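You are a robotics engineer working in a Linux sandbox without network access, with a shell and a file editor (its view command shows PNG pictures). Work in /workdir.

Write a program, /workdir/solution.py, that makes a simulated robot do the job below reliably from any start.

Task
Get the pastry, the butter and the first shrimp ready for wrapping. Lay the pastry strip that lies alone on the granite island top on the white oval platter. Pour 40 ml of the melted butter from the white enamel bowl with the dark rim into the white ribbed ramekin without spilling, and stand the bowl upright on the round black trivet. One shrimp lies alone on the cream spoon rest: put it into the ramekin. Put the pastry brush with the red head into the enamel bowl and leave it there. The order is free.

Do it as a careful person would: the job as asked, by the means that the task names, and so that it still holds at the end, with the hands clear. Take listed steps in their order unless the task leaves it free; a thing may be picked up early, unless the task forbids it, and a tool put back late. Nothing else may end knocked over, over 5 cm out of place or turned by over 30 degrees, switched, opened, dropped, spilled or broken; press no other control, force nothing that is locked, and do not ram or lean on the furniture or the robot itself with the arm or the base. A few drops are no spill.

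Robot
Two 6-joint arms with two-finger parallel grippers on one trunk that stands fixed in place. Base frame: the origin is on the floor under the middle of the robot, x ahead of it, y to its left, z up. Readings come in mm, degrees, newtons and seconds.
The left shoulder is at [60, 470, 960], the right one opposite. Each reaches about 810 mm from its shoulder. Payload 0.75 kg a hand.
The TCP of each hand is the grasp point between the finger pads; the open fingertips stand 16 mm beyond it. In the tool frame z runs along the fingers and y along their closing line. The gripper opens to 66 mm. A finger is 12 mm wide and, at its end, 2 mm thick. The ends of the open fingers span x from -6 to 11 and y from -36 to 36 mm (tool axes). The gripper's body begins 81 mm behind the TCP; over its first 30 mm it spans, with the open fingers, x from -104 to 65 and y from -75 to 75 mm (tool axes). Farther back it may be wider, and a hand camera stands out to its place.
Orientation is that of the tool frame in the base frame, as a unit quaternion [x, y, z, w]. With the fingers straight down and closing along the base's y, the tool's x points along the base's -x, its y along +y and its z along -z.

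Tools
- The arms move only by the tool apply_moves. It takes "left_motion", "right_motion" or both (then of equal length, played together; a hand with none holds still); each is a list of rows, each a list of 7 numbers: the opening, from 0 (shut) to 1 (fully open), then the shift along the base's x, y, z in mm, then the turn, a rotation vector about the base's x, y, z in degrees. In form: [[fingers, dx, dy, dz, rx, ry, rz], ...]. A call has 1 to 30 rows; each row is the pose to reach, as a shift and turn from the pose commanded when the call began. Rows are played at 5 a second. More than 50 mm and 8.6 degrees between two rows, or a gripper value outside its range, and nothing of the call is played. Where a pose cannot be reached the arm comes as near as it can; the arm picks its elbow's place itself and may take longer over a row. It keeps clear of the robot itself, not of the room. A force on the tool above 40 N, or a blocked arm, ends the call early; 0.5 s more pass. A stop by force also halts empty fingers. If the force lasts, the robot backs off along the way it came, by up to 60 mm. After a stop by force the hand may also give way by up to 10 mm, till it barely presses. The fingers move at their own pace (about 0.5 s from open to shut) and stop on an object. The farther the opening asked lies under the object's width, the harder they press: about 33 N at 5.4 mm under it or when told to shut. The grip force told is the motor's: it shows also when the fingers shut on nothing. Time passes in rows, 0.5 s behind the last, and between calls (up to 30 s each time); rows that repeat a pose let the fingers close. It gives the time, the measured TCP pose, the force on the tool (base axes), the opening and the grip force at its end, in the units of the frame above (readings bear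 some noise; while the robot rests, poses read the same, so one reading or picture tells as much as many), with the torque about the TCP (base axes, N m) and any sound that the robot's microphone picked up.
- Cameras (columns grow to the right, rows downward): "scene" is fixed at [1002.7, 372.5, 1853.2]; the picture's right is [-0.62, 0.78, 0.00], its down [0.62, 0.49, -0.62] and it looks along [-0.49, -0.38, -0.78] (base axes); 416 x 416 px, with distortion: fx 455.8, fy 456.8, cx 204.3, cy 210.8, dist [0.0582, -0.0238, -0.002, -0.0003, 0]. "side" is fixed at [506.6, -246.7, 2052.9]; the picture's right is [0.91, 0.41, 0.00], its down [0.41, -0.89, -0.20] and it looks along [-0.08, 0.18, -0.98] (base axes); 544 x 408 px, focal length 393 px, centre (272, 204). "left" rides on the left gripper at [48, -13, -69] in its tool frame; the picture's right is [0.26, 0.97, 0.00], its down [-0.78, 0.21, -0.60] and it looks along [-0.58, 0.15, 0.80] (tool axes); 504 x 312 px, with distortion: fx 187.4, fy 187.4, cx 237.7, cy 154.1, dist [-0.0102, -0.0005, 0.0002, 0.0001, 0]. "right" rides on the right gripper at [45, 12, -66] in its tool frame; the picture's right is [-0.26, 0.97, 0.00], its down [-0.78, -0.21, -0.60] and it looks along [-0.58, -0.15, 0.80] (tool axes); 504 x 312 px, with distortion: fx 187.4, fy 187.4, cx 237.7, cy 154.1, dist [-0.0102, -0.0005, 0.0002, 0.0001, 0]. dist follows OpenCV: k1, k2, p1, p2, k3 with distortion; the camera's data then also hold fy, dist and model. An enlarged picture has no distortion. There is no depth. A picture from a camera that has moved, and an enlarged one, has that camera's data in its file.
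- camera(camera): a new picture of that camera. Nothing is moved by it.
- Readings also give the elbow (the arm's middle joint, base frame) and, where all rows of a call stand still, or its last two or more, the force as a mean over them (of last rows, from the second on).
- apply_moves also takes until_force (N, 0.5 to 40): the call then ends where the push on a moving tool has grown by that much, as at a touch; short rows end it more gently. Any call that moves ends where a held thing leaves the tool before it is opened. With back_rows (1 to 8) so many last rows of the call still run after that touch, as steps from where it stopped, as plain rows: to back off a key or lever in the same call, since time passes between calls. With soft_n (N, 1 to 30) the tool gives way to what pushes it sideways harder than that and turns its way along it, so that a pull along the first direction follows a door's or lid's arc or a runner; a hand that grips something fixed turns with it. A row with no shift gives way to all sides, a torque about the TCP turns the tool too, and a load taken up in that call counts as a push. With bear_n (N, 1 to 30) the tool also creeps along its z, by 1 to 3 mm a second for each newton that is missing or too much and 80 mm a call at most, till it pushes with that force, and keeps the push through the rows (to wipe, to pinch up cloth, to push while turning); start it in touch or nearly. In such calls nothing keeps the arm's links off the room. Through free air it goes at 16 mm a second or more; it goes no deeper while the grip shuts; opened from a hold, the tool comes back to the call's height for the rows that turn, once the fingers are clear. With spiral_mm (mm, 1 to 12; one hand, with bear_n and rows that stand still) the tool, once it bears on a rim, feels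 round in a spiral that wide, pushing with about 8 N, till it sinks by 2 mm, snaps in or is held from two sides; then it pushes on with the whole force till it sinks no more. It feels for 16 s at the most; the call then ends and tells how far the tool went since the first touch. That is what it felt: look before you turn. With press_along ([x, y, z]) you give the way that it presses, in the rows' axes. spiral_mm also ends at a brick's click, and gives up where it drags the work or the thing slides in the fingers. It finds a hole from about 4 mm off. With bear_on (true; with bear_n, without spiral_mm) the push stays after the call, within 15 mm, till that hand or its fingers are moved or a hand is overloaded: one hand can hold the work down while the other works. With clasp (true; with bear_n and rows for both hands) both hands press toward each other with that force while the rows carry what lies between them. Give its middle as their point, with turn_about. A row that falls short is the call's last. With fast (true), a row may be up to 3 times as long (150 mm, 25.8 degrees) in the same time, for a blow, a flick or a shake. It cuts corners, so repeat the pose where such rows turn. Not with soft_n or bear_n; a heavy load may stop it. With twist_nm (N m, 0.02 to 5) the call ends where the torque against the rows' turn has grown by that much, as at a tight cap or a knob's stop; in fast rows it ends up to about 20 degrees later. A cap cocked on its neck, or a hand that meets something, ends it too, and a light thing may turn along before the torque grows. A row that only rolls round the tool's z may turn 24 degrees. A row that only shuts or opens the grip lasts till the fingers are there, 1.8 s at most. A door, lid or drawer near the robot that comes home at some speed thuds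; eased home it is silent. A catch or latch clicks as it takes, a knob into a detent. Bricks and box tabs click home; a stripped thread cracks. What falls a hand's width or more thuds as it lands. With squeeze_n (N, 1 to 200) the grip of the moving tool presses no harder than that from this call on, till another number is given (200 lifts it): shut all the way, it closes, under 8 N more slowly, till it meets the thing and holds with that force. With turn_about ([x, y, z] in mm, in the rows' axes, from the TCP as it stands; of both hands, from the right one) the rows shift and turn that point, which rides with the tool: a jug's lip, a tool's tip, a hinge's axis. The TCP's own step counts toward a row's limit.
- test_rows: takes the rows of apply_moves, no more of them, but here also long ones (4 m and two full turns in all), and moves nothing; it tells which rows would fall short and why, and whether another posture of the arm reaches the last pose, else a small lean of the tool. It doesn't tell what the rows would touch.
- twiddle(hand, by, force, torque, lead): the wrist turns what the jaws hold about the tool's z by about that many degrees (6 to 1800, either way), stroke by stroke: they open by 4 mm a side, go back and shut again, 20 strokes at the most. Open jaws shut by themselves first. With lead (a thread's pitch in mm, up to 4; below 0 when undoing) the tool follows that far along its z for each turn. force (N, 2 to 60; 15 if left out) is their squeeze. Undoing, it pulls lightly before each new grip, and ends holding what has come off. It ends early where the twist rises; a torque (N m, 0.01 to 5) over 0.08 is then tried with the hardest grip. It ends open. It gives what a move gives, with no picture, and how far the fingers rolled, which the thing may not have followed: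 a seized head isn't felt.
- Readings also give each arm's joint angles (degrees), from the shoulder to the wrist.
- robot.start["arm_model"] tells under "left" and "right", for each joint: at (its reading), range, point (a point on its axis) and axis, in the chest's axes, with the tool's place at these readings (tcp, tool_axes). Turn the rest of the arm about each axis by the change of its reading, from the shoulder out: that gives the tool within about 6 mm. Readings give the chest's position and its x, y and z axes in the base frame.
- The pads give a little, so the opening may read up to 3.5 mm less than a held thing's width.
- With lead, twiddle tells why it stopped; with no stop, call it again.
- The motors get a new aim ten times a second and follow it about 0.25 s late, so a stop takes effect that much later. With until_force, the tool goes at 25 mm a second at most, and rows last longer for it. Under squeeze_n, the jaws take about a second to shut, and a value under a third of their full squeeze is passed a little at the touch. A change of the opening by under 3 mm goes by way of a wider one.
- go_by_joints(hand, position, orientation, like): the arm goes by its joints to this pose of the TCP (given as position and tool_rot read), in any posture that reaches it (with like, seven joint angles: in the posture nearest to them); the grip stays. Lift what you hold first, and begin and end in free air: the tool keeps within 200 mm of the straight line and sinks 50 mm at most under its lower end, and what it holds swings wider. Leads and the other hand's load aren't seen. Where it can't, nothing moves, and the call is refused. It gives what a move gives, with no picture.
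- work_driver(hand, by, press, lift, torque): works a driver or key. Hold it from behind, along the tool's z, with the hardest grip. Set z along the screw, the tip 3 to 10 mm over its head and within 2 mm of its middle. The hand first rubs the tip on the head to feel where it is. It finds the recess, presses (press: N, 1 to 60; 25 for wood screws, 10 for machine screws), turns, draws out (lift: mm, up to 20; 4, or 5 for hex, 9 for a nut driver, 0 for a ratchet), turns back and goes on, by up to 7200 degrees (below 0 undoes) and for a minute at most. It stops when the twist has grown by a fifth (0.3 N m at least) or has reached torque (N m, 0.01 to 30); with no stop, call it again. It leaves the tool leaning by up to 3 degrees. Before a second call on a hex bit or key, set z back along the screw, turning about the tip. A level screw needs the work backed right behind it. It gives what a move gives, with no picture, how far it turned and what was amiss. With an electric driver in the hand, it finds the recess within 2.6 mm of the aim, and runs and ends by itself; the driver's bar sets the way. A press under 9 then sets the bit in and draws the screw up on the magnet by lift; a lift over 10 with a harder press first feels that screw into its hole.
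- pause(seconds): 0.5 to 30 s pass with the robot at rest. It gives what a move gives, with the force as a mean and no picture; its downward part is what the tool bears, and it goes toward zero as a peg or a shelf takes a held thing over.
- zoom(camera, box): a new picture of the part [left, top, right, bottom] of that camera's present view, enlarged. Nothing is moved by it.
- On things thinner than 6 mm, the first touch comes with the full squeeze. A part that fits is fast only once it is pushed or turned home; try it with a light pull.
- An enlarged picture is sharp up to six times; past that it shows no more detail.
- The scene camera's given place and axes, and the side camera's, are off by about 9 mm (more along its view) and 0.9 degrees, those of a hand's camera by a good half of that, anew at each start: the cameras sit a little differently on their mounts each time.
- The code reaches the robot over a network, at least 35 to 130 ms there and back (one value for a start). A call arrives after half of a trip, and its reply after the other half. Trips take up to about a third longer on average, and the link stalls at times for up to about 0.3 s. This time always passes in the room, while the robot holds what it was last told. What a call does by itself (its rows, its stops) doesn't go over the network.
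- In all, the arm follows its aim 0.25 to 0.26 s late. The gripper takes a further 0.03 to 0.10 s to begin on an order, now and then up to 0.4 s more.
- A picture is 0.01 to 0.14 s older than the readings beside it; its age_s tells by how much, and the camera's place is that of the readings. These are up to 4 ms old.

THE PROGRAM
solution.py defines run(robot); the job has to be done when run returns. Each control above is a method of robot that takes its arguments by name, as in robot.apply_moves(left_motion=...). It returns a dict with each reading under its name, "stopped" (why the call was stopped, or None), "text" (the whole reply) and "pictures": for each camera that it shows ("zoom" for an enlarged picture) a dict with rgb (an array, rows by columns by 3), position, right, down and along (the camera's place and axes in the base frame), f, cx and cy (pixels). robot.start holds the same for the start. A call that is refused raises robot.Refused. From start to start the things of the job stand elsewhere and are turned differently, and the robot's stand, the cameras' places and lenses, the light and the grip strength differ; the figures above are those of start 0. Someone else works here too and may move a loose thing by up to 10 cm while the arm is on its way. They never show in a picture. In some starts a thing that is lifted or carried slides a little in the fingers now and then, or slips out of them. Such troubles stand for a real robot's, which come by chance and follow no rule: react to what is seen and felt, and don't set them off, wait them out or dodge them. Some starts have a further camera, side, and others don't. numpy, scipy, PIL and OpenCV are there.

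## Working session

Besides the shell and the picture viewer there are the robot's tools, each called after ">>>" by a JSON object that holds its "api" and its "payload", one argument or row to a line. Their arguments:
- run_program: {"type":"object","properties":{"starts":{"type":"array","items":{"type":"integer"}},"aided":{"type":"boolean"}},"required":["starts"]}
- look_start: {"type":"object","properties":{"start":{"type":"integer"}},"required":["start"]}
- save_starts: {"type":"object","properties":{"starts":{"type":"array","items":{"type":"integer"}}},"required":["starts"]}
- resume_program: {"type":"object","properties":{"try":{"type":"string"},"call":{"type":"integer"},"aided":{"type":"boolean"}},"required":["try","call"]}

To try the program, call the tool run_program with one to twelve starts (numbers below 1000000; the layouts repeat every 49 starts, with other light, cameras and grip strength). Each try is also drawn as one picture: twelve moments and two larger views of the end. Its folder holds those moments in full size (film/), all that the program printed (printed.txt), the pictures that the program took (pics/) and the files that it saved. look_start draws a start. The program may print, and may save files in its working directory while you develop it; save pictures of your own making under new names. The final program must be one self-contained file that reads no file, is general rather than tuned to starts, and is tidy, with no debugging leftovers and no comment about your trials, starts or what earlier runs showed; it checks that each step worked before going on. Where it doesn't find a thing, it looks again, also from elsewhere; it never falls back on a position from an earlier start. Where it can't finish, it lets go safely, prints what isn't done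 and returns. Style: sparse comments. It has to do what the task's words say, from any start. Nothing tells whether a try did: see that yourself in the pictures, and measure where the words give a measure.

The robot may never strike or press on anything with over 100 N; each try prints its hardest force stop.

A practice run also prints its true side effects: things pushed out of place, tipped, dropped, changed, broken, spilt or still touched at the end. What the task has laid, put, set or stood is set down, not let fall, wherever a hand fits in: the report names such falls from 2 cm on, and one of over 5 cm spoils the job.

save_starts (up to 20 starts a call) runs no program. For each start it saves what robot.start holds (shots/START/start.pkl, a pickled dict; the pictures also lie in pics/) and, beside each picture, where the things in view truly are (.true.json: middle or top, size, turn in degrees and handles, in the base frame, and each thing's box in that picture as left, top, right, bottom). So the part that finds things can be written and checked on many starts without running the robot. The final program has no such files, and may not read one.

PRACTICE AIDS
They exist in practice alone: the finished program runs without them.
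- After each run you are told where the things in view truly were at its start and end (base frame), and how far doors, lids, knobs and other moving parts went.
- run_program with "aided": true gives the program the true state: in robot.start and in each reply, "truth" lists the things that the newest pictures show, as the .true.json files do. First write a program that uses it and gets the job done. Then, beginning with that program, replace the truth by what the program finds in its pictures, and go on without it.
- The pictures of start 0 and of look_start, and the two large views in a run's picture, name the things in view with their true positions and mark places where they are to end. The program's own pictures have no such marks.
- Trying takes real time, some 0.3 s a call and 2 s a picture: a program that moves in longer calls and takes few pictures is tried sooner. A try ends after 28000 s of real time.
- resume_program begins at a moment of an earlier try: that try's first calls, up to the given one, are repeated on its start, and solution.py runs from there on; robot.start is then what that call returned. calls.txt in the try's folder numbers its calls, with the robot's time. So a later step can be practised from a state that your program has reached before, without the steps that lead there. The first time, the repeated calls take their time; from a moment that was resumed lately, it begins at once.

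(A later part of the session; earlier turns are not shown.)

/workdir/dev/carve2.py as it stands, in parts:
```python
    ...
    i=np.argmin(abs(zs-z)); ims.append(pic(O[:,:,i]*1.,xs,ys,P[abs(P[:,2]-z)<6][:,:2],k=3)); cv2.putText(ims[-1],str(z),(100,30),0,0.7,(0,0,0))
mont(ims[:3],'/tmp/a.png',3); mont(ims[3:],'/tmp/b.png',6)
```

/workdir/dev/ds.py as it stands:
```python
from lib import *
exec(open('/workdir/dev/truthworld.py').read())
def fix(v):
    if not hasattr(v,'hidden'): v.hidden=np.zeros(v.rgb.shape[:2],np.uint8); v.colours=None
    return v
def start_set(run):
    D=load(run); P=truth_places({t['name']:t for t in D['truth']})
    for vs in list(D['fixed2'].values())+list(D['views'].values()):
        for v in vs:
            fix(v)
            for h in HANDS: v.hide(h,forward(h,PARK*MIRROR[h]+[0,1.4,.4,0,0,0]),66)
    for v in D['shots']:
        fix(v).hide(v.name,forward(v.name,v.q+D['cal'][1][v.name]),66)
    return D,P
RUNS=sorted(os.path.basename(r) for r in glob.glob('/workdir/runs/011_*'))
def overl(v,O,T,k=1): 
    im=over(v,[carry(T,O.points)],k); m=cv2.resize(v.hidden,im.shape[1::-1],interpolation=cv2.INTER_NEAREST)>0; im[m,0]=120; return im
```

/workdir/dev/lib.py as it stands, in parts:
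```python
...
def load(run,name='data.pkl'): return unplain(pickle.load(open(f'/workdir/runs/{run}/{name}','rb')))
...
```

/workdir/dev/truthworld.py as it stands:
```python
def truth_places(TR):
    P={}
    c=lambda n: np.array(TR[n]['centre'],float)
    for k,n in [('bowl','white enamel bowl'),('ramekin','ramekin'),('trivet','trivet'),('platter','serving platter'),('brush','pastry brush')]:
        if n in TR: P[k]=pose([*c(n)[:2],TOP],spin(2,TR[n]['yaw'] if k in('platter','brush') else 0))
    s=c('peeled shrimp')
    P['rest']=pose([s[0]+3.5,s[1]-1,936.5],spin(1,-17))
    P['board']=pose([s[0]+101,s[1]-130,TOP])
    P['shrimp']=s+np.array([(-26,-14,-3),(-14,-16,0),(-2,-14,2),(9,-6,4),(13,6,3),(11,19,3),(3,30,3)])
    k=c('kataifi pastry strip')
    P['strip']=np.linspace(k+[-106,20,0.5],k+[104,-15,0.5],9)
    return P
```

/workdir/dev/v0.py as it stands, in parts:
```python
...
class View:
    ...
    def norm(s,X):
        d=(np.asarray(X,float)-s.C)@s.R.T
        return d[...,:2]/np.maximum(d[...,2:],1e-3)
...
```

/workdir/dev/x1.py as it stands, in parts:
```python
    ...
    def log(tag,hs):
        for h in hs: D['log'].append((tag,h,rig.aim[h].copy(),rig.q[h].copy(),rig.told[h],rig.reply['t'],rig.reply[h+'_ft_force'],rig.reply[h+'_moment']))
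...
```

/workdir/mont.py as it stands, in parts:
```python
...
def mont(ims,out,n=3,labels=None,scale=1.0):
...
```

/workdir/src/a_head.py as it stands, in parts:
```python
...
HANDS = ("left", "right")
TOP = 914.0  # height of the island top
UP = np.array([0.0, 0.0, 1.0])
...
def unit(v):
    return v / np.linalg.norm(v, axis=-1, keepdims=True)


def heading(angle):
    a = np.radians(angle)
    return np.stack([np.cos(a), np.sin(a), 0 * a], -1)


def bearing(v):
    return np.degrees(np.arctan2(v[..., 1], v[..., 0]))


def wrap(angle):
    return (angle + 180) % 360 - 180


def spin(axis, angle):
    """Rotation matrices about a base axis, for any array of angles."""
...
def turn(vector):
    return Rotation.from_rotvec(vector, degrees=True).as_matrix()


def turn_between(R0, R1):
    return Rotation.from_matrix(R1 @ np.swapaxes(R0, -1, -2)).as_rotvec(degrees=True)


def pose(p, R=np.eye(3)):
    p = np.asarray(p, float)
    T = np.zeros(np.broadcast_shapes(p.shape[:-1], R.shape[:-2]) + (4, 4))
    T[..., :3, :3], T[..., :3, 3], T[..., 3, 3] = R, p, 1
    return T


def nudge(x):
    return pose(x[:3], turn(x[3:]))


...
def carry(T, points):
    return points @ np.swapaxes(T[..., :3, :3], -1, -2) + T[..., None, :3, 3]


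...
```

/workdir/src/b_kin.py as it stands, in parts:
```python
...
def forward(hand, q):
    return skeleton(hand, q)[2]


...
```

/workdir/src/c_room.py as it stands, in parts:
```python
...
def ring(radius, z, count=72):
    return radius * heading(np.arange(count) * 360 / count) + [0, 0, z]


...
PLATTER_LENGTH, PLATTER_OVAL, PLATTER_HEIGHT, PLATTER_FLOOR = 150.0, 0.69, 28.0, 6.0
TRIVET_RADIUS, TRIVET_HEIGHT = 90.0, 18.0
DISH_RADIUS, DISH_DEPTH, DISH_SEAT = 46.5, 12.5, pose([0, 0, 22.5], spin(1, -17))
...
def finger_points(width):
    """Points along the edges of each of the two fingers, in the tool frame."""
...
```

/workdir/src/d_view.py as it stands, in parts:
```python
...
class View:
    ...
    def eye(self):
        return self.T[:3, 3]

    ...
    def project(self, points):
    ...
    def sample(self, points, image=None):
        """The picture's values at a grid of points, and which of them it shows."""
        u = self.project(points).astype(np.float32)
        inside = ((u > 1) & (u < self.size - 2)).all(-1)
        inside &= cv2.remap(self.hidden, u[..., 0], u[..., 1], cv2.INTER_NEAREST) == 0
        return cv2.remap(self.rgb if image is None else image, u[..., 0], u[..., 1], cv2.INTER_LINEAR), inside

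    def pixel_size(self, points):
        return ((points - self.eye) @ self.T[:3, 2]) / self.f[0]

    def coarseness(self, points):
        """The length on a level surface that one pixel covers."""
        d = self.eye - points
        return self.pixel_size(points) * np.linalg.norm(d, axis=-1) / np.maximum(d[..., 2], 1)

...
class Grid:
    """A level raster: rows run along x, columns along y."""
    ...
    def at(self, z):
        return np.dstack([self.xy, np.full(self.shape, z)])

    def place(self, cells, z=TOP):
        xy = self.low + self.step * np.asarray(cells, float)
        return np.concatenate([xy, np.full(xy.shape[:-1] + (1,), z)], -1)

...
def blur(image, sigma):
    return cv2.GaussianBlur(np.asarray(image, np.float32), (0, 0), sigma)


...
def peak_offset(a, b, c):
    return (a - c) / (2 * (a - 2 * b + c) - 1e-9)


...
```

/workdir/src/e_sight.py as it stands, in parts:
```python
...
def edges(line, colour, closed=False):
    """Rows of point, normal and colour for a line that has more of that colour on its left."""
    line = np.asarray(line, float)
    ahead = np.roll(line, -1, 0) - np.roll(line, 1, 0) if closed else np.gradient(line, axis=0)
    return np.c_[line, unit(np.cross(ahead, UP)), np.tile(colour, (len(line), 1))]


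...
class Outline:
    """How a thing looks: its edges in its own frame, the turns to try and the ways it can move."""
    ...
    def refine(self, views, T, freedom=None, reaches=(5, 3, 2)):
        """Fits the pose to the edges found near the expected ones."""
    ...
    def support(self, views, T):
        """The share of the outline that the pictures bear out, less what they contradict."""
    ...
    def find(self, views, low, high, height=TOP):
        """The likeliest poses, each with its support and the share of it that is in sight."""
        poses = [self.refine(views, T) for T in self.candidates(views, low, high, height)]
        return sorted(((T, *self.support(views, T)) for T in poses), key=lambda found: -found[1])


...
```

View /tmp/a.png

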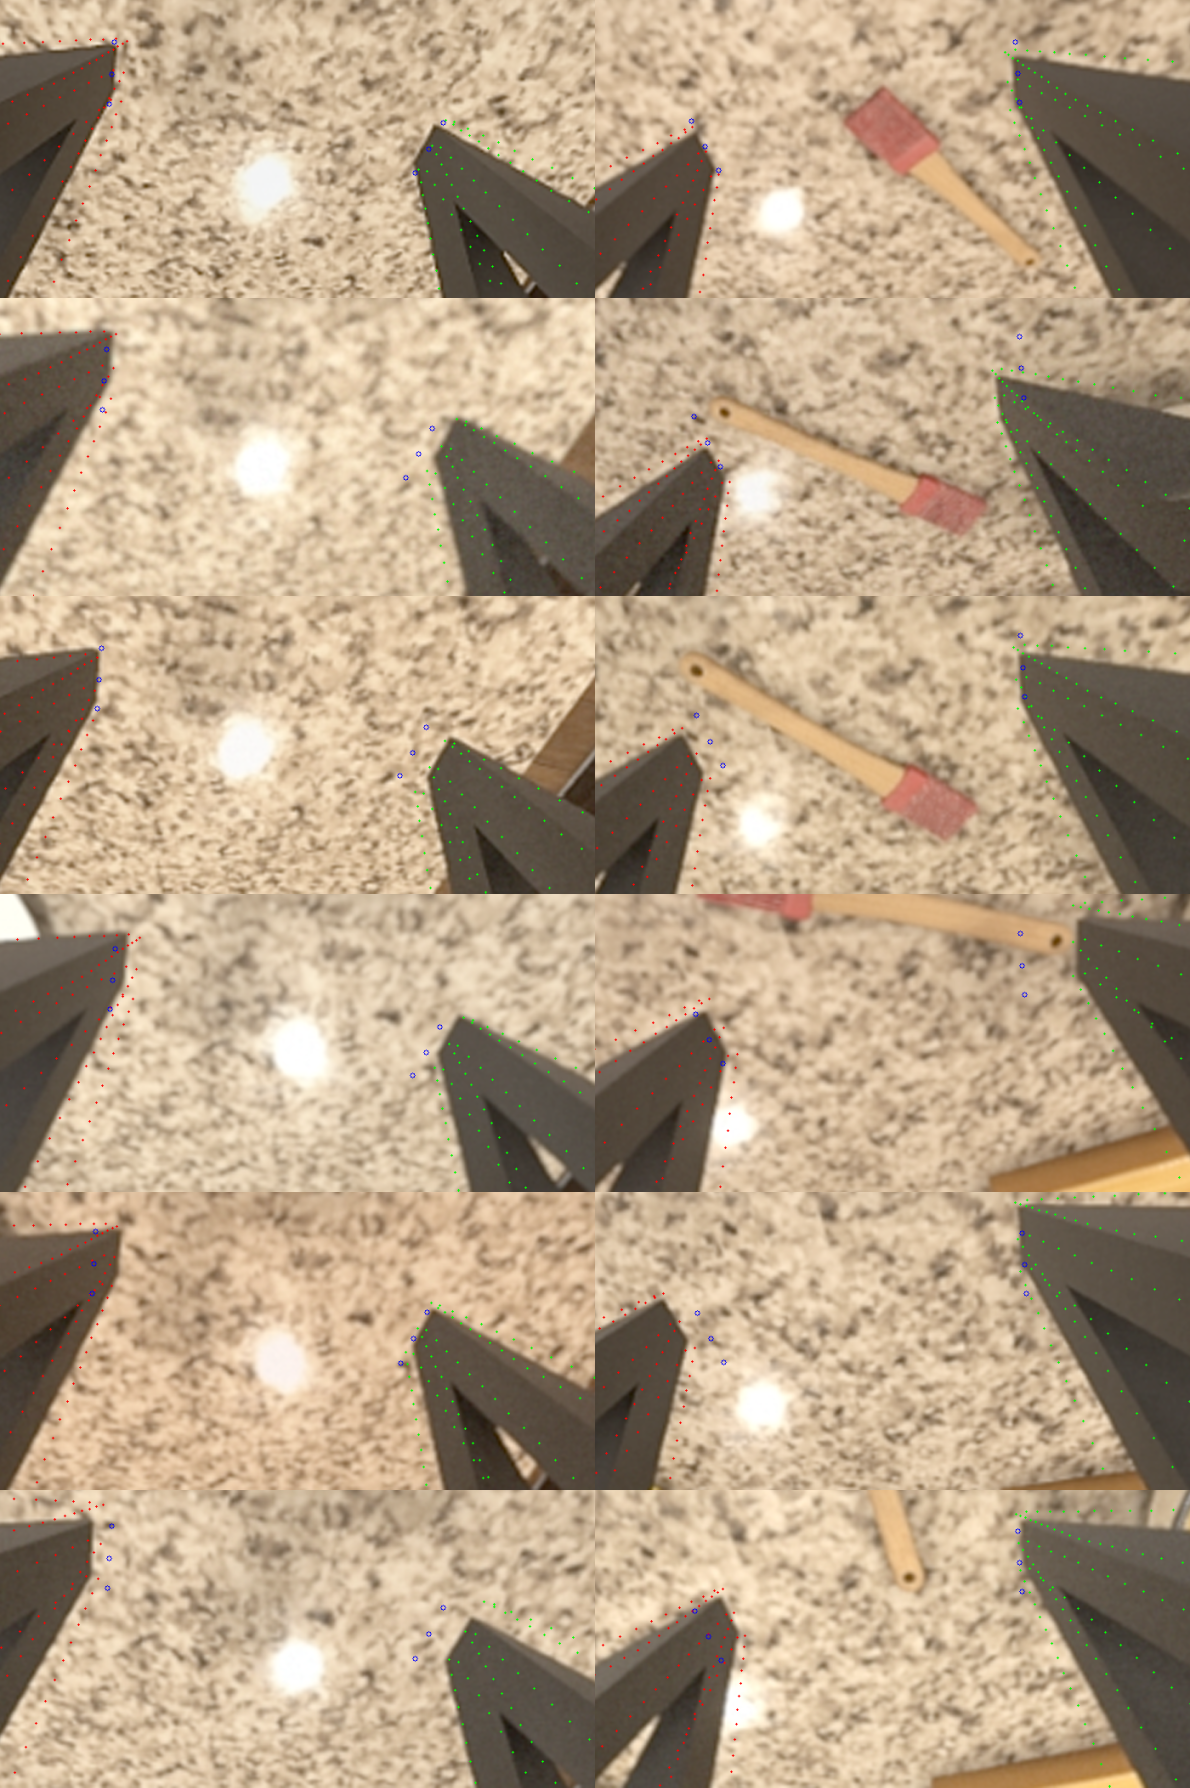

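```bash
cd /workdir/dev; cat > t16.py <<'E'
from ds import *
def tips(views,T,width,half=13,reach=22):
    image=np.log(np.max([v.rgb.mean(2) for v in views],0)+30).astype(np.float32); v=views[0]; out=[]
    for f in finger_points(width):
        f=carry(T,f); f=f[v.pixel_size(f)*v.f[0]>30]
        tip=carry(T,np.array([[2.5,np.sign(((f.mean(0)-T[:3,3])@T[:3,1]))*width/2,16]]))[0]
        u=v.project(tip); i=np.round(u).astype(int)
        m=np.ones((8*(2*half+1),)*2,np.uint8); cv2.fillConvexPoly(m,cv2.convexHull(np.round(8*(v.project(f)-i+half+.5)-.5).astype(np.int32)),0)
        m=cv2.resize(m.astype(np.float32),(2*half+1,)*2,interpolation=cv2.INTER_AREA)
        fit=cv2.matchTemplate(image[i[1]-half-reach:i[1]+half+reach+1,i[0]-half-reach:i[0]+half+reach+1],m,cv2.TM_CCOEFF_NORMED)
        y,x=np.unravel_index(fit.argmax(),fit.shape); d=np.array([x+peak_offset(*fit[y,x-1:x+2]),y+peak_offset(*fit[y-1:y+2,x])])-reach
        out+=[*d,fit[y,x]]
    return out
R={h:[] for h in HANDS}
for run in RUNS+['010_start0','010_start4','010_start5','010_start8']:
    D=load(run)
    for h in HANDS:
        vs=[s for s in D['shots'] if s.name==h]; v=vs[0]
        M=np.mean([np.linalg.inv(forward(h,s.q))@s.told for s in vs],0)@nudge(D['cal'][0][h])
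        R[h].append(tips(vs,v.T@np.linalg.inv(M),66))
for h in HANDS: a=np.array(R[h]); print(h); print(a.T); print(a.mean(0),a.std(0))
E
python3 t16.py
```

```text
left
[[ 0.2  -1.76 -1.82 -0.91 -0.13  1.68 -1.7   0.69 -1.87 -2.29 -2.2  -0.49 -2.99  1.    0.92 -2.2 ]
 [ 2.5   2.01  1.59  1.69  0.44  2.28  1.44  1.15 -0.11 -0.17  2.07  1.15  0.86  3.84  2.83  2.93]
 [ 0.97  0.98  0.95  0.97  0.97  0.97  0.96  0.98  0.98  0.98  0.97  0.96  0.97  0.95  0.96  0.97]
 [ 0.8  -1.82 -1.7   0.97  0.91  1.2  -1.89  0.08  0.44  0.41  0.59 -0.74 -1.36  0.06 -0.62 -0.74]
 [ 2.57  3.38  1.24  0.38  0.86  1.46  1.23  2.25 -0.56  1.28  0.64  1.73  0.84  3.33  2.43  1.85]
 [ 0.94  0.94  0.93  0.93  0.94  0.92  0.94  0.92  0.93  0.94  0.94  0.93  0.93  0.94  0.93  0.93]]
[-0.87  1.66  0.97 -0.21  1.56  0.93] [1.39 1.07 0.01 1.03 1.03 0.01]
right
[[-1.   -0.68  0.02  0.79  0.2   0.11 -1.69 -0.44 -0.42 -1.88 -1.84  0.18  0.1  -0.96 -0.2  -0.22]
 [ 2.12  2.86  2.1   3.08  1.54  2.39  2.06  2.87  2.23  2.31  3.95  1.88  1.    2.52  1.3   2.1 ]
 [ 0.92  0.94  0.94  0.92  0.93  0.93  0.93  0.94  0.94  0.9   0.93  0.93  0.92  0.94  0.94  0.92]
 [ 1.61  2.13  1.91  2.15  2.36  1.04  0.92  2.05  1.23  0.33  2.65  2.01  1.66  1.05  0.87  1.85]
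 [ 3.38  3.59  3.13  2.55  3.01  1.21  3.45  2.61  1.9   3.08  3.36  0.76  2.37  4.33  0.44  2.4 ]
 [ 0.96  0.95  0.96  0.96  0.96  0.96  0.95  0.95  0.96  0.95  0.97  0.97  0.94  0.96  0.95  0.97]]
[-0.5   2.27  0.93  1.61  2.6   0.96] [0.77 0.69 0.01 0.62 1.04 0.01]
```

```bash
cd /workdir/dev; cat > t17.py <<'E'
from ds import *
acc={}
def add(k,views,T,hx,hy,z,res=0.3):
    g=Grid((-hx,-hy),(hx,hy),res); p=carry(T,g.at(z)); 
    for v in views:
        im,sh=v.sample(p)
        if sh.mean()>0.9 and v.coarseness(T[:3,3])<1.6: acc.setdefault(k,[]).append(im/im[sh].mean()*130)
def show(k,hx,hy,res=0.3,pts=None):
    im=np.clip(np.median(acc[k],0),0,255).astype(np.uint8)[:,:,::-1].copy(); print(k,len(acc[k]))
    for t in range(-200,201,10):
        i=int((t+hx)/res); j=int((t+hy)/res)
        if 0<=i<im.shape[0]: im[i,::4]=(255,0,0); cv2.putText(im,str(t),(0,i),0,0.3,(0,255,0))
        if 0<=j<im.shape[1]: im[::4,j]=(255,0,0); cv2.putText(im,str(t),(j,10),0,0.3,(0,255,0))
    if pts is not None:
        for p in pts: cv2.circle(im,(int((p[1]+hy)/res),int((p[0]+hx)/res)),1,(0,0,255),-1)
    return im
ring6=Outline([edges(ring(47,-0.5,48)[3:-2],LIGHTER)])
for run in RUNS:
    D,P=start_set(run); views=D['fixed2']['scene']+D['fixed2']['side']+D['shots']
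    F={n:OUTLINES[n].find(views,P[n][:2,3]-12,P[n][:2,3]+12)[0][0][:3,3] for n in('bowl','ramekin','platter')}
    a=np.array([P[n][:2,3] for n in F]); b=np.array([F[n][:2] for n in F]); ca,cb=a.mean(0),b.mean(0)
    th=np.degrees(np.arctan2(np.sum((a-ca)[:,0]*(b-cb)[:,1]-(a-ca)[:,1]*(b-cb)[:,0]),np.sum((a-ca)*(b-cb))))
    W=pose([*cb,0],spin(2,th))@pose([*-ca,0]); pickle.dump(W,open(f'/workdir/runs/{run}/W.pkl','wb'))
    T=ring6.refine(D['views']['shrimp']+D['shots'],W@P['rest'],[9,9,9,9,9,0]); L=np.linalg.inv(W)@T
    print(run[-3:],round(th,2),(L[:3,3]-P['rest'][:3,3]),turn_between(np.eye(3),L[:3,:3]),ring6.support(D['views']['shrimp'],T))
    add('brush',D['fixed2']['side'],W@P['brush'],120,30,9)
    S=W@pose(P['shrimp'][3]-[9,-6,4],spin(1,-17))
    add('shrimp',D['views']['shrimp'][1:],S,65,60,1,0.2); add('rest',D['fixed2']['side'],W@P['rest'],125,60,0)
    add('strip',D['fixed2']['side'],W@pose(P['strip'][4],spin(2,-9.5)),120,35,4)
mont([show('brush',120,30,pts=OUTLINES['brush'].points),show('rest',125,60,pts=OUTLINES['rest'].points),show('strip',120,35)],'/tmp/b.png',3)
cv2.imwrite('/tmp/c.png',show('shrimp',65,60,0.2,OUTLINES['shrimp'].points))
a,b=cv2.imread('/tmp/b.png'),cv2.imread('/tmp/c.png'); b=np.pad(b,((0,a.shape[0]-b.shape[0]),(0,0),(0,0))); cv2.imwrite('/tmp/a.png',np.hstack([a[:,:1050],b]))
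E
python3 t17.py
```

```text
100 0.49 [ 1.3  -0.29  1.45] [ -0.12 -16.4    0.02] (np.float64(0.9856366217347919), np.float64(1.0))
102 -0.11 [ 0.98 -0.34  1.26] [ -0.23 -16.83   0.03] (np.float64(0.9717630268710279), np.float64(1.0))
104 0.52 [ 1.2  -0.12  1.42] [  0.33 -16.71  -0.05] (np.float64(0.8170952286527013), np.float64(1.0))
109 0.31 [ 1.29 -0.11  1.62] [  0.36 -16.76  -0.05] (np.float64(0.9164681285840653), np.float64(1.0))
112 -0.66 [ 1.34 -0.09  2.07] [  0.18 -16.42  -0.03] (np.float64(0.9941393638833343), np.float64(1.0))
118 -0.26 [ 1.41 -0.24  1.4 ] [ -0.03 -16.77   0.  ] (np.float64(0.8753726587195217), np.float64(1.0))
122 -0.25 [ 1.67 -0.1   1.39] [  0.27 -17.18  -0.04] (np.float64(0.4943330333331688), np.float64(1.0))
129 0.26 [ 1.45 -0.22  1.87] [  0.47 -16.17  -0.07] (np.float64(0.9090211416199686), np.float64(1.0))
131 0.29 [ 1.23 -0.34  1.09] [  0.22 -16.18  -0.03] (np.float64(0.9387279647331719), np.float64(1.0))
138 -0.36 [ 1.14 -0.04  1.31] [ -0.28 -16.41   0.04] (np.float64(0.8690294774745607), np.float64(1.0))
140 -0.25 [ 1.19 -0.42  1.07] [ -0.1  -16.93   0.01] (np.float64(0.7487860630444497), np.float64(1.0))
145 -0.36 [ 1.27 -0.36  1.74] [ -0.54 -16.64   0.08] (np.float64(0.936340747713848), np.float64(1.0))
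brush 13
rest 6
strip 12
shrimp 12
```

View /tmp/a.png

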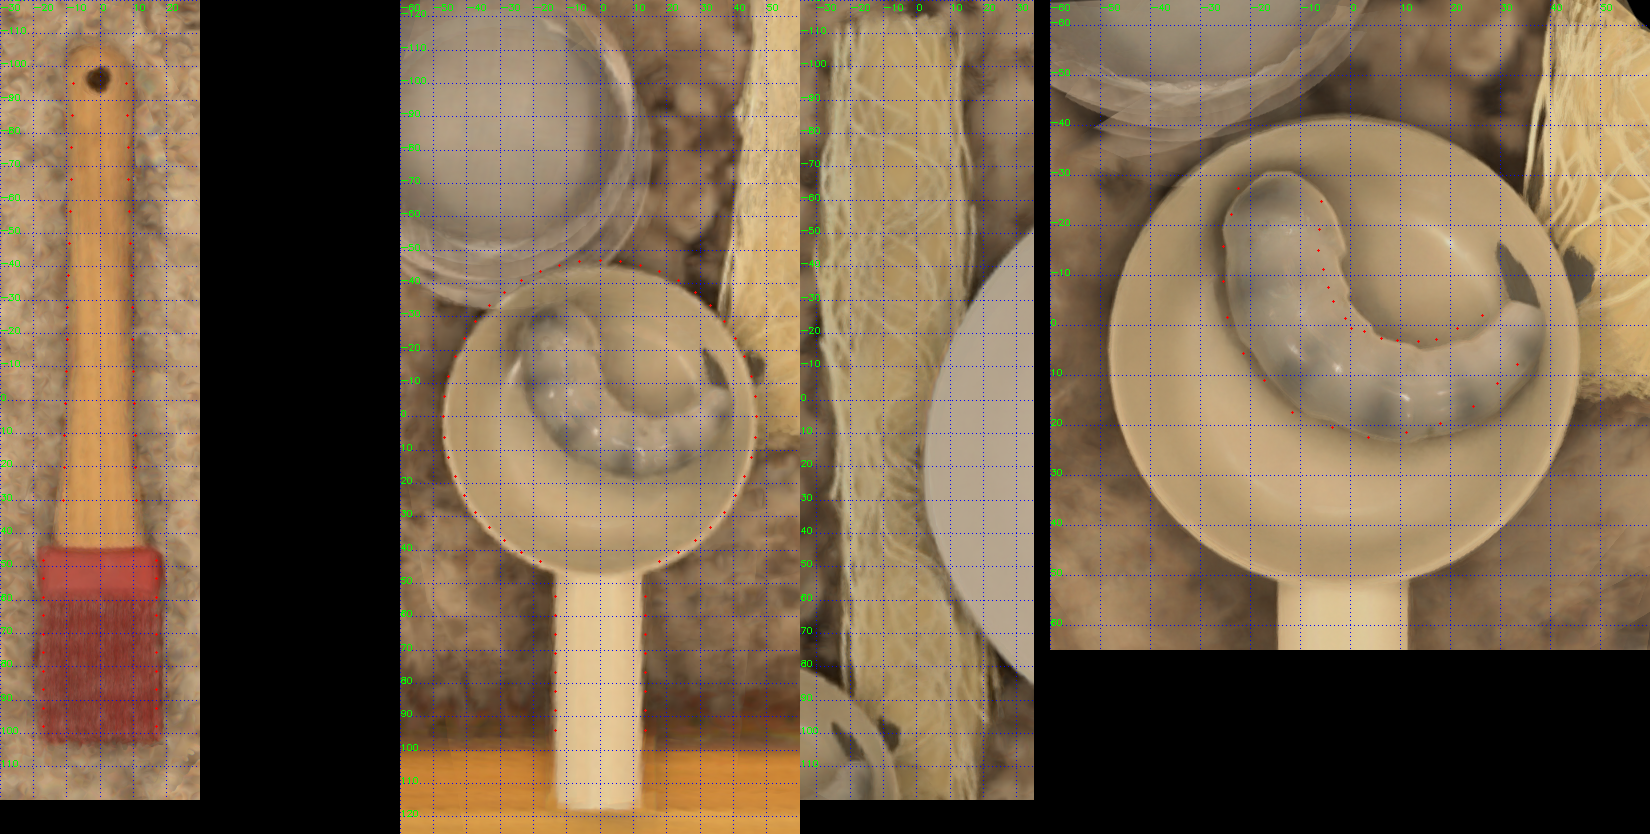

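```bash
cd /workdir && cat > src/e_sight.py <<'E'


# ---------------------------------------------------------------- finding things by their outlines

LIGHTER, DARKER = np.array([8.0, 0, 0]), np.array([-4.0, 0, 0])
REDDER, GREYER = np.array([0, 12.0, 0]), np.array([0, -12.0, -16])
SLIDES, TURNS, TILTS = [50, 50, 0, 0, 0, 0], [50, 50, 0, 0, 0, 20], [12, 12, 12, 8, 8, 0]


def edges(line, colour):
    """Rows of point, direction and colour for a line that has more of that colour on its left."""
    return np.c_[line, unit(np.gradient(np.asarray(line, float), axis=0)), np.tile(colour, (len(line), 1))]


def band(spine, half_width, colour):
    """The two long edges of a band that has more of that colour than its surroundings."""
    side = unit(np.cross(np.gradient(spine, axis=0), UP)) * np.reshape(half_width, (-1, 1))
    return np.r_[edges(spine + side, colour), edges((spine - side)[::-1], colour)]


def patches(more, less, colour):
    """Rows of two points, the first of which has more of that colour."""
    return np.c_[more, less, np.tile(colour, (len(more), 1))]


def resampled(line, count):
    line = np.asarray(line, float)
    run = np.r_[0, np.cumsum(np.linalg.norm(np.diff(line, axis=0), axis=1))]
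    return np.stack([np.interp(np.linspace(0, run[-1], count), run, c) for c in line.T], -1)


class Outline:
    """How a thing looks in its own frame, the turns to try and how freely it can shift and turn."""

    def __init__(self, lines, areas=(), turns=(0,), freedom=SLIDES):
        self.points, self.tangents, self.colours = np.split(np.concatenate(lines), 3, axis=1)
        self.normals = unit(np.cross(self.tangents, UP))
        pairs = np.concatenate([np.c_[self.points - 2.2 * self.normals, self.points + 2.2 * self.normals, self.colours],
                                *areas])
        self.pairs, self.contrasts = pairs[:, :6].reshape(-1, 2, 3), pairs[:, 6:]
        self.turns, self.freedom = turns, freedom
        self.radius = np.linalg.norm(self.pairs[..., :2], axis=-1).max()

    def candidates(self, views, ground, reach, count=3, step=2.0):
        """The poses on the plane ground, within reach of its origin, that suit the pictures best."""
        margin = int(self.radius / step) + 2
        grid = Grid(-np.array(reach) - margin * step, np.array(reach) + margin * step, step)
        rows, columns = np.array(grid.shape) - 2 * margin
        heights = self.pairs[..., 2].mean(1)
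        layers, which = np.unique(np.c_[np.round((heights - heights[0]) / 4) * 4 + heights[0], self.contrasts],
                                  axis=0, return_inverse=True)
        totals, seen = np.zeros((len(self.turns), rows, columns), np.float32), np.ones((rows, columns))
        offsets = np.round(self.pairs @ np.swapaxes(spin(2, self.turns), 1, 2)[:, None] / step).astype(int) + margin
        for _, group in itertools.groupby(views, lambda view: tuple(view.eye)):
            group = list(group)
            for k, (z, *colour) in enumerate(layers):
                tints = tint_map(group, carry(ground, grid.at(z)))
                image = (tints @ colour).astype(np.float32)
                if np.isnan(image).all():
                    break
                seen += blur(np.isfinite(image), margin / 2)[margin:-margin, margin:-margin] / len(layers)
                for total, pairs in zip(totals, offsets[:, which.ravel() == k]):
                    for (i, j, _), (m, n, _) in pairs:
                        rise = image[i:i + rows, j:j + columns] - image[m:m + rows, n:n + columns]
                        total += np.clip(cv2.patchNaNs(rise, 0), -1, 1)
        best = totals.max(0) / np.sqrt(seen)
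        for _ in range(count):
            i, j = np.unravel_index(best.argmax(), best.shape)
            yield ground @ pose(grid.place([i + margin, j + margin], 0), spin(2, self.turns[totals[:, i, j].argmax()]))
            cv2.circle(best, (int(j), int(i)), 8, 0, -1)

    def nearest_edges(self, view, T, reach):
        """Which edges the picture shows near their expected place, and the planes of sight through them."""
        points, normals = carry(T, self.points), self.normals @ T[:3, :3].T
        shifts, t = np.arange(-reach - 5, reach + 5.1, 0.5), np.arange(-5, 5.1, 0.5)
        tints, shown = view.tints(points[:, None] + shifts[:, None] * normals[:, None])
        kernel = -t * np.exp(-(t / np.clip(0.6 * view.pixel_size(points).mean(), 1, 2)) ** 2 / 2)
        rise = cv2.filter2D((tints * self.colours[:, None]).sum(-1), -1, kernel[None] / kernel[t < 0].sum())
        k = (rise * np.exp(-(shifts / reach) ** 2))[:, 10:-10].argmax(1) + 10
        a, b, c = (rise[range(len(k)), k + d] for d in (-1, 0, 1))
        found = points + normals * (shifts[k] + np.clip(peak_offset(a, b, c), -1, 1) / 2)[:, None]
        across, size = unit(np.cross(self.tangents @ T[:3, :3].T, found - view.eye)), view.pixel_size(found)
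        good = shown.all(1) & (b > 0.4) & (size < 3.5 * abs((across * normals).sum(1)))
        across /= np.hypot(0.5, 0.5 * size)[:, None] * (1.5 if view.q is None else 1)
        return np.flatnonzero(good), across[good], (across * found).sum(1)[good]

    def refine(self, views, start, freedom=None, reaches=(5, 3, 2)):
        """Fits the pose to the edges that the pictures show."""
        freedom, T, x = np.array(freedom or self.freedom), start, np.zeros(6)

        def misfit(x):
            return np.r_[(planes * carry(start @ nudge(x * freedom), self.points[index])).sum(1) - offsets, x]

        for reach in reaches:
            index, planes, offsets = map(np.concatenate, zip(*(self.nearest_edges(view, T, reach) for view in views)))
            x = least_squares(misfit, x, loss="cauchy", f_scale=1.5, max_nfev=15).x
            T = start @ nudge(x * freedom)
        return T

    def support(self, views, T):
        """The share of the outline that the pictures bear out, less what they contradict; and the share in sight."""
        points, total, count = carry(T, self.pairs), 0, 0
        for view in views:
            tints, shown = view.tints(points)
            weight = shown.all(1) * np.clip(4 - view.coarseness(points[:, 0]), 0, 2)
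            total += weight * np.clip(((tints[:, 0] - tints[:, 1]) * self.contrasts).sum(1), -1, 1)
            count += weight
        return (total / np.maximum(count, 1e-3)).mean(), np.mean(count > 0)

    def find(self, views, ground, reach):
        """The likeliest poses, each with its support and the share of it that is in sight."""
        poses = [self.refine(views, T) for T in self.candidates(views, ground, reach)]
        return sorted(((T, *self.support(views, T)) for T in poses), key=lambda found: -found[1])


def tint_map(views, points):
    """The tints at a grid of points, from the pictures of one camera; NaN where they show nothing clearly."""
    image = np.full(points.shape, np.nan, np.float32)
    for view in views:
        tints, shown = view.tints(points)
        shown &= view.coarseness(points) < 3.5
        image[shown] = tints[shown]
    return image


def brush_outline():
    def line(a, b, count):
        return np.linspace([*a, 7], [*b, 7], count)

    head = line((52, 0), (96, 0), 8)
    lines = [band(line((48, 0), (99, 0), 8), 18.5, REDDER / 3), edges(line((103, -14), (103, 14), 6), REDDER / 3),
             edges(line((44, 10), (44, -10), 6), REDDER / 3),
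             band(line((-95, 0), (20, 0), 14), np.interp(range(14), [7, 13], [9.5, 11.5]), REDDER)]
    return Outline(lines, [patches(head, head + [0, y, 0], REDDER / 4) for y in (-26, 26)], range(0, 360, 3), TURNS)


def shrimp_outline():
    side = unit(np.cross(np.gradient(SHRIMP, axis=0), UP))
    cap = SHRIMP[0] + heading(np.linspace(130, 230, 5)) * [8, 11, 0]
    return Outline([band(SHRIMP, SHRIMP_WIDTH / 2, GREYER), edges(cap, GREYER)],
                   [patches(SHRIMP, SHRIMP + s * (SHRIMP_WIDTH[:, None] / 2 + 4) * side, GREYER) for s in (-1, 1)],
                   range(0, 360, 8), TURNS)


SHRIMP = resampled(np.c_[[-23, -14, -4, 5, 11, 13, 12, 8, 3], [-14.5, -14, -12, -8, 0, 9, 18, 27, 32], [0] * 9], 14)
SHRIMP_WIDTH = np.interp(range(14), [0, 2, 5, 11, 13], [21, 24, 22, 17, 11])
OUTLINES = {
    "bowl": Outline([edges(ring(77, 76, 48), -DARKER), edges(ring(81.5, 75, 48), DARKER)]),
    "ramekin": Outline([edges(ring(40.5, 46.5, 36), -LIGHTER), edges(ring(45, 46, 36), LIGHTER)],
                       [patches(ring(30, 46.5, 18), ring(58, 46.5, 18), GREYER / 2)]),
    "trivet": Outline([edges(ring(TRIVET_RADIUS, 14), DARKER)],
                      [patches(ring(r, 14, 24), ring(108, 14, 24), DARKER) for r in (50, 72)]),
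    "platter": Outline([edges(ring(PLATTER_LENGTH, 27) * [1, PLATTER_OVAL, 1], LIGHTER)], (), range(0, 180, 6), TURNS),
    "rest": Outline([edges(carry(DISH_SEAT, ring(DISH_RADIUS, -0.5, 48)[3:-2]), LIGHTER),
                     band(carry(DISH_SEAT, np.linspace([54, 0, 0], [80, 0, 0], 6)), 13, LIGHTER)], (), range(-30, 31, 6), TURNS),
    "brush": brush_outline(),
    "shrimp": shrimp_outline(),
}
E
sed -i 's/^DISH_RADIUS, DISH_DEPTH, DISH_SEAT.*/DISH_RADIUS, DISH_DEPTH, DISH_SEAT = 47.0, 12.5, pose([0, 0, 24], spin(1, -16.6))/' src/c_room.py
cat > dev/t15.py <<'E'
from ds import *
names=sys.argv[2].split(',')
for run in RUNS:
    D,P=start_set(run); views={'scene':D['fixed2']['scene'],'side':D['fixed2']['side'],'hands':D['shots']}[sys.argv[1]]
    W=pickle.load(open(f'/workdir/runs/{run}/W.pkl','rb')); s0=P['shrimp'][3]-[9,-6,4]
    P['rest']=pose([s0[0]+4.8,s0[1]-1.2,TOP]); P['shrimp']=pose(s0); o=run[-3:]
    for n in names:
        t=time.time()
        if n=='shrimp': F=OUTLINES[n].find(views,W@P['rest']@DISH_SEAT@pose([0,0,-3.5]),(20,20))
        else: F=OUTLINES[n].find(views,pose([490,-100,TOP]),(320,540))
        T,s,c=F[0]; T=np.linalg.inv(W)@T
        d=T[:3,3]-P[n][:3,3]; dy=wrap(bearing(T[:3,0])-bearing(P[n][:3,0]))
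        o+=f' |{n[:4]} {d[0]:5.1f} {d[1]:5.1f} {dy:4.0f} s{s:.2f}/{c:.1f} {max([f[1] for f in F if np.linalg.norm(f[0][:3,3]-F[0][0][:3,3])>8]+[0]):.2f} {time.time()-t:.0f}s'
    print(o,flush=True)
E
cd dev; python3 t15.py side ramekin,trivet,rest,brush,shrimp > /tmp/o1 & python3 t15.py scene ramekin,trivet,rest,brush,shrimp; wait; cat /tmp/o1
cat > v10.py <<'E'
from ds import *
ims=[]
for run in RUNS[:8]:
    D,P=start_set(run); c=P['ramekin'][:3,3]; g=Grid(c[:2]+[-180,-200],c[:2]+[180,250],2); 
    for views in (D['fixed2']['scene'],D['fixed2']['side']):
        t=tint_map(views,g.at(922)); y=t[...,2]-1.3*t[...,1]; y-=np.nanmedian(y); y=blur(np.nan_to_num(y),1.5)
        ims.append(np.uint8(np.clip(y*1500+60,0,255)))
mont(ims,'/tmp/a.png',6,scale=1.2)
E
python3 v10.py
```

```text
100 |rame   0.2   0.6   -0 s1.00/1.0 0.42 1s |triv   3.6   3.3   -0 s0.60/0.9 0.51 0s |rest  -0.1   0.2    5 s0.88/1.0 0.54 2s |brus  -2.6   1.0   -1 s0.94/1.0 0.52 2s |shri   0.8   3.1    1 s0.75/1.0 0.72 0s
102 |rame  -0.1   0.8    0 s0.99/1.0 0.33 0s |triv 144.8  40.0    0 s0.44/1.0 0.43 0s |rest  -0.6   0.5    6 s0.85/1.0 0.70 2s |brus -148.2  -8.0 -180 s0.69/1.0 0.68 2s |shri  -7.4  -7.6  -25 s0.83/1.0 0.70 0s
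104 |rame  -0.3  -0.9   -1 s0.71/1.0 0.39 0s |triv   5.2  -4.8   -1 s0.55/1.0 0.40 0s |rest  -0.2  -0.8   -6 s0.77/1.0 0.59 2s |brus   0.1  -0.3    0 s1.00/1.0 0.73 2s |shri   0.4   3.3   10 s0.90/1.0 0.70 0s
109 |rame   0.2  -0.3   -0 s0.95/1.0 0.39 0s |triv  19.0  -1.7   -0 s0.49/1.0 0.49 0s |rest  -0.2  -0.0   -3 s0.96/1.0 0.65 2s |brus   0.7  -0.5    0 s0.98/1.0 0.75 2s |shri  -8.2  -3.8  -31 s0.86/1.0 0.85 0s
112 |rame   0.1   0.3    1 s0.99/1.0 0.30 1s |triv  10.7   8.5    1 s0.48/1.0 0.47 0s |rest  -0.2  -0.1    2 s0.86/1.0 0.67 2s |brus  -2.3  -2.2   -0 s0.96/1.0 0.73 2s |shri  -1.8  -4.1   -4 s0.80/1.0 0.80 0s
118 |rame   0.1  -0.3    0 s0.90/1.0 0.40 0s |triv   3.9  -5.2    0 s0.50/1.0 0.49 0s |rest   0.2   0.1   -4 s0.79/1.0 0.59 2s |brus   0.3  -0.7    1 s0.98/1.0 0.70 2s |shri   1.4   2.3   11 s0.89/1.0 0.74 0s
122 |rame -17.7 -480.4    0 s0.33/0.9 0.28 1s |triv 510.6 531.1    0 s0.60/1.0 0.58 0s |rest -275.7 -476.7  -30 s0.68/1.0 0.41 1s |brus  -1.4   0.3    1 s0.86/0.9 0.65 2s |shri  14.5  16.1 -123 s0.12/0.5 0.12 0s
129 |rame   0.0  -0.5   -0 s0.98/1.0 0.31 0s |triv   6.0  -3.8   -0 s0.56/1.0 0.38 0s |rest   0.2  -0.3   -5 s0.89/1.0 0.56 1s |brus   0.3  -1.2   -0 s0.99/1.0 0.74 2s |shri   1.8   1.8   10 s0.89/1.0 0.51 0s
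131 |rame   0.3  -0.2   -0 s0.97/1.0 0.41 1s |triv   9.3  -4.3   -0 s0.57/1.0 0.41 0s |rest  -0.1  -0.1   -2 s0.98/1.0 0.49 2s |brus  -1.0  -0.2   -0 s0.96/1.0 0.76 2s |shri   1.8   0.2    0 s0.95/1.0 0.75 0s
138 |rame   0.2  -0.3    0 s0.97/1.0 0.42 0s |triv 197.6 -76.0    0 s0.39/1.0 0.36 0s |rest  -0.4  -0.1   -5 s0.87/1.0 0.63 2s |brus   1.3  -0.3    1 s0.98/1.0 0.68 2s |shri  -3.0   2.2   -7 s0.74/1.0 0.67 0s
140 |rame  -0.7   0.7    0 s0.74/1.0 0.37 0s |triv   6.3   6.2    0 s0.44/1.0 0.41 0s |rest -67.8 -53.9  -24 s0.54/1.0 0.49 1s |brus  -2.7   1.6    1 s0.88/1.0 0.62 2s |shri   4.5   0.3   14 s0.74/1.0 0.45 0s
145 |rame  -0.1   0.3    0 s1.00/1.0 0.32 0s |triv  10.3   9.9    0 s0.49/1.0 0.48 0s |rest  -0.5  -0.6   -6 s0.84/1.0 0.71 1s |brus  -0.0   1.1   -2 s0.78/1.0 0.63 2s |shri   4.1   8.1   19 s0.77/1.0 0.75 0s
100 |rame  -0.2  -0.2   -0 s1.00/1.0 0.54 1s |triv   6.1   4.1   -0 s0.60/0.9 0.36 0s |rest  -0.1  -0.0   -0 s1.00/1.0 0.76 2s |brus  -0.8   0.5   -0 s1.00/1.0 0.73 2s |shri   0.0  -0.1   -2 s0.95/1.0 0.66 0s
102 |rame  -0.3  -0.1    0 s1.00/1.0 0.66 0s |triv   7.5   3.9    0 s0.57/1.0 0.33 0s |rest  -0.3  -0.2    0 s1.00/1.0 0.87 1s |brus  -1.1   2.0    0 s0.98/1.0 0.67 2s |shri  -0.4   0.8    1 s0.98/1.0 0.68 0s
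104 |rame  -0.3   0.2   -1 s0.95/1.0 0.41 0s |triv  10.1   4.1   -1 s0.42/1.0 0.35 0s |rest -88.0 -31.6  -31 s0.90/1.0 0.87 2s |brus  -0.4   1.5    1 s0.97/1.0 0.69 2s |shri  -0.4   2.0    8 s0.74/1.0 0.69 0s
109 |rame  -0.2  -0.2   -0 s0.97/1.0 0.60 0s |triv  -0.3  -0.3   -0 s0.66/0.9 0.45 0s |rest   0.1  -0.0    1 s0.99/1.0 0.83 2s |brus  -0.7  -0.4   -0 s1.00/1.0 0.72 2s |shri   0.2   0.3   -1 s0.97/1.0 0.70 0s
112 |rame   0.0  -0.3    1 s1.00/1.0 0.64 0s |triv   6.8  -3.4    1 s0.47/1.0 0.35 0s |rest   0.4   0.2   -0 s0.98/1.0 0.96 1s |brus   0.1  -0.7    0 s0.98/1.0 0.65 2s |shri   0.3   1.0    2 s0.98/1.0 0.74 0s
118 |rame   0.0   0.2    0 s0.95/1.0 0.53 0s |triv   0.1   0.3    0 s0.64/1.0 0.37 0s |rest   0.3  -0.1    2 s0.99/1.0 0.81 1s |brus   0.1   1.0    0 s0.93/1.0 0.64 2s |shri  -0.1   1.2    3 s0.85/1.0 0.70 0s
122 |rame  -0.2   0.2    0 s0.67/1.0 0.36 1s |triv   6.6  -3.9    0 s0.57/1.0 0.42 0s |rest -270.5 -368.1  -32 s0.64/1.0 0.57 2s |brus   0.1   0.7    0 s0.99/1.0 0.72 2s |shri   1.6   2.7   10 s0.94/1.0 0.68 0s
129 |rame  -0.2  -0.1   -0 s0.94/0.9 0.40 0s |triv -111.6 355.6   -0 s0.42/1.0 0.42 0s |rest   0.2   0.0   -1 s0.88/1.0 0.62 1s |brus  -1.0  -1.9    0 s0.97/1.0 0.68 2s |shri   1.1   1.5    7 s0.71/1.0 0.57 0s
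131 |rame  -0.1  -0.1   -0 s0.94/0.9 0.34 0s |triv  10.2  -2.3   -0 s0.43/1.0 0.39 0s |rest   0.3  -0.0   -1 s0.91/1.0 0.81 1s |brus  -0.6   0.7   -0 s1.00/1.0 0.69 2s |shri   0.2   1.2    2 s0.82/1.0 0.57 0s
138 |rame  -0.4  -0.1    0 s1.00/1.0 0.65 0s |triv 307.7 205.5    0 s0.39/1.0 0.36 0s |rest  -0.2   0.2   -0 s0.99/1.0 0.84 1s |brus  -0.6   0.6    0 s0.98/1.0 0.68 2s |shri  -0.3   0.6    1 s0.98/1.0 0.65 0s
140 |rame  -0.2   0.0    0 s1.00/1.0 0.55 0s |triv   8.6  -1.3    0 s0.49/1.0 0.36 0s |rest  -0.4  -0.1   -1 s0.99/1.0 0.74 1s |brus  -0.7   1.0   -0 s0.99/1.0 0.72 2s |shri  -0.5   0.0   -1 s0.96/1.0 0.71 0s
145 |rame  -0.5  -0.2    0 s0.69/1.0 0.38 0s |triv  -0.4  -0.9    0 s0.62/1.0 0.50 0s |rest   0.1   0.3    2 s0.84/1.0 0.53 1s |brus   0.2  -0.3   -0 s0.95/1.0 0.68 2s |shri   0.1   0.7   -0 s0.90/1.0 0.66 0s
```

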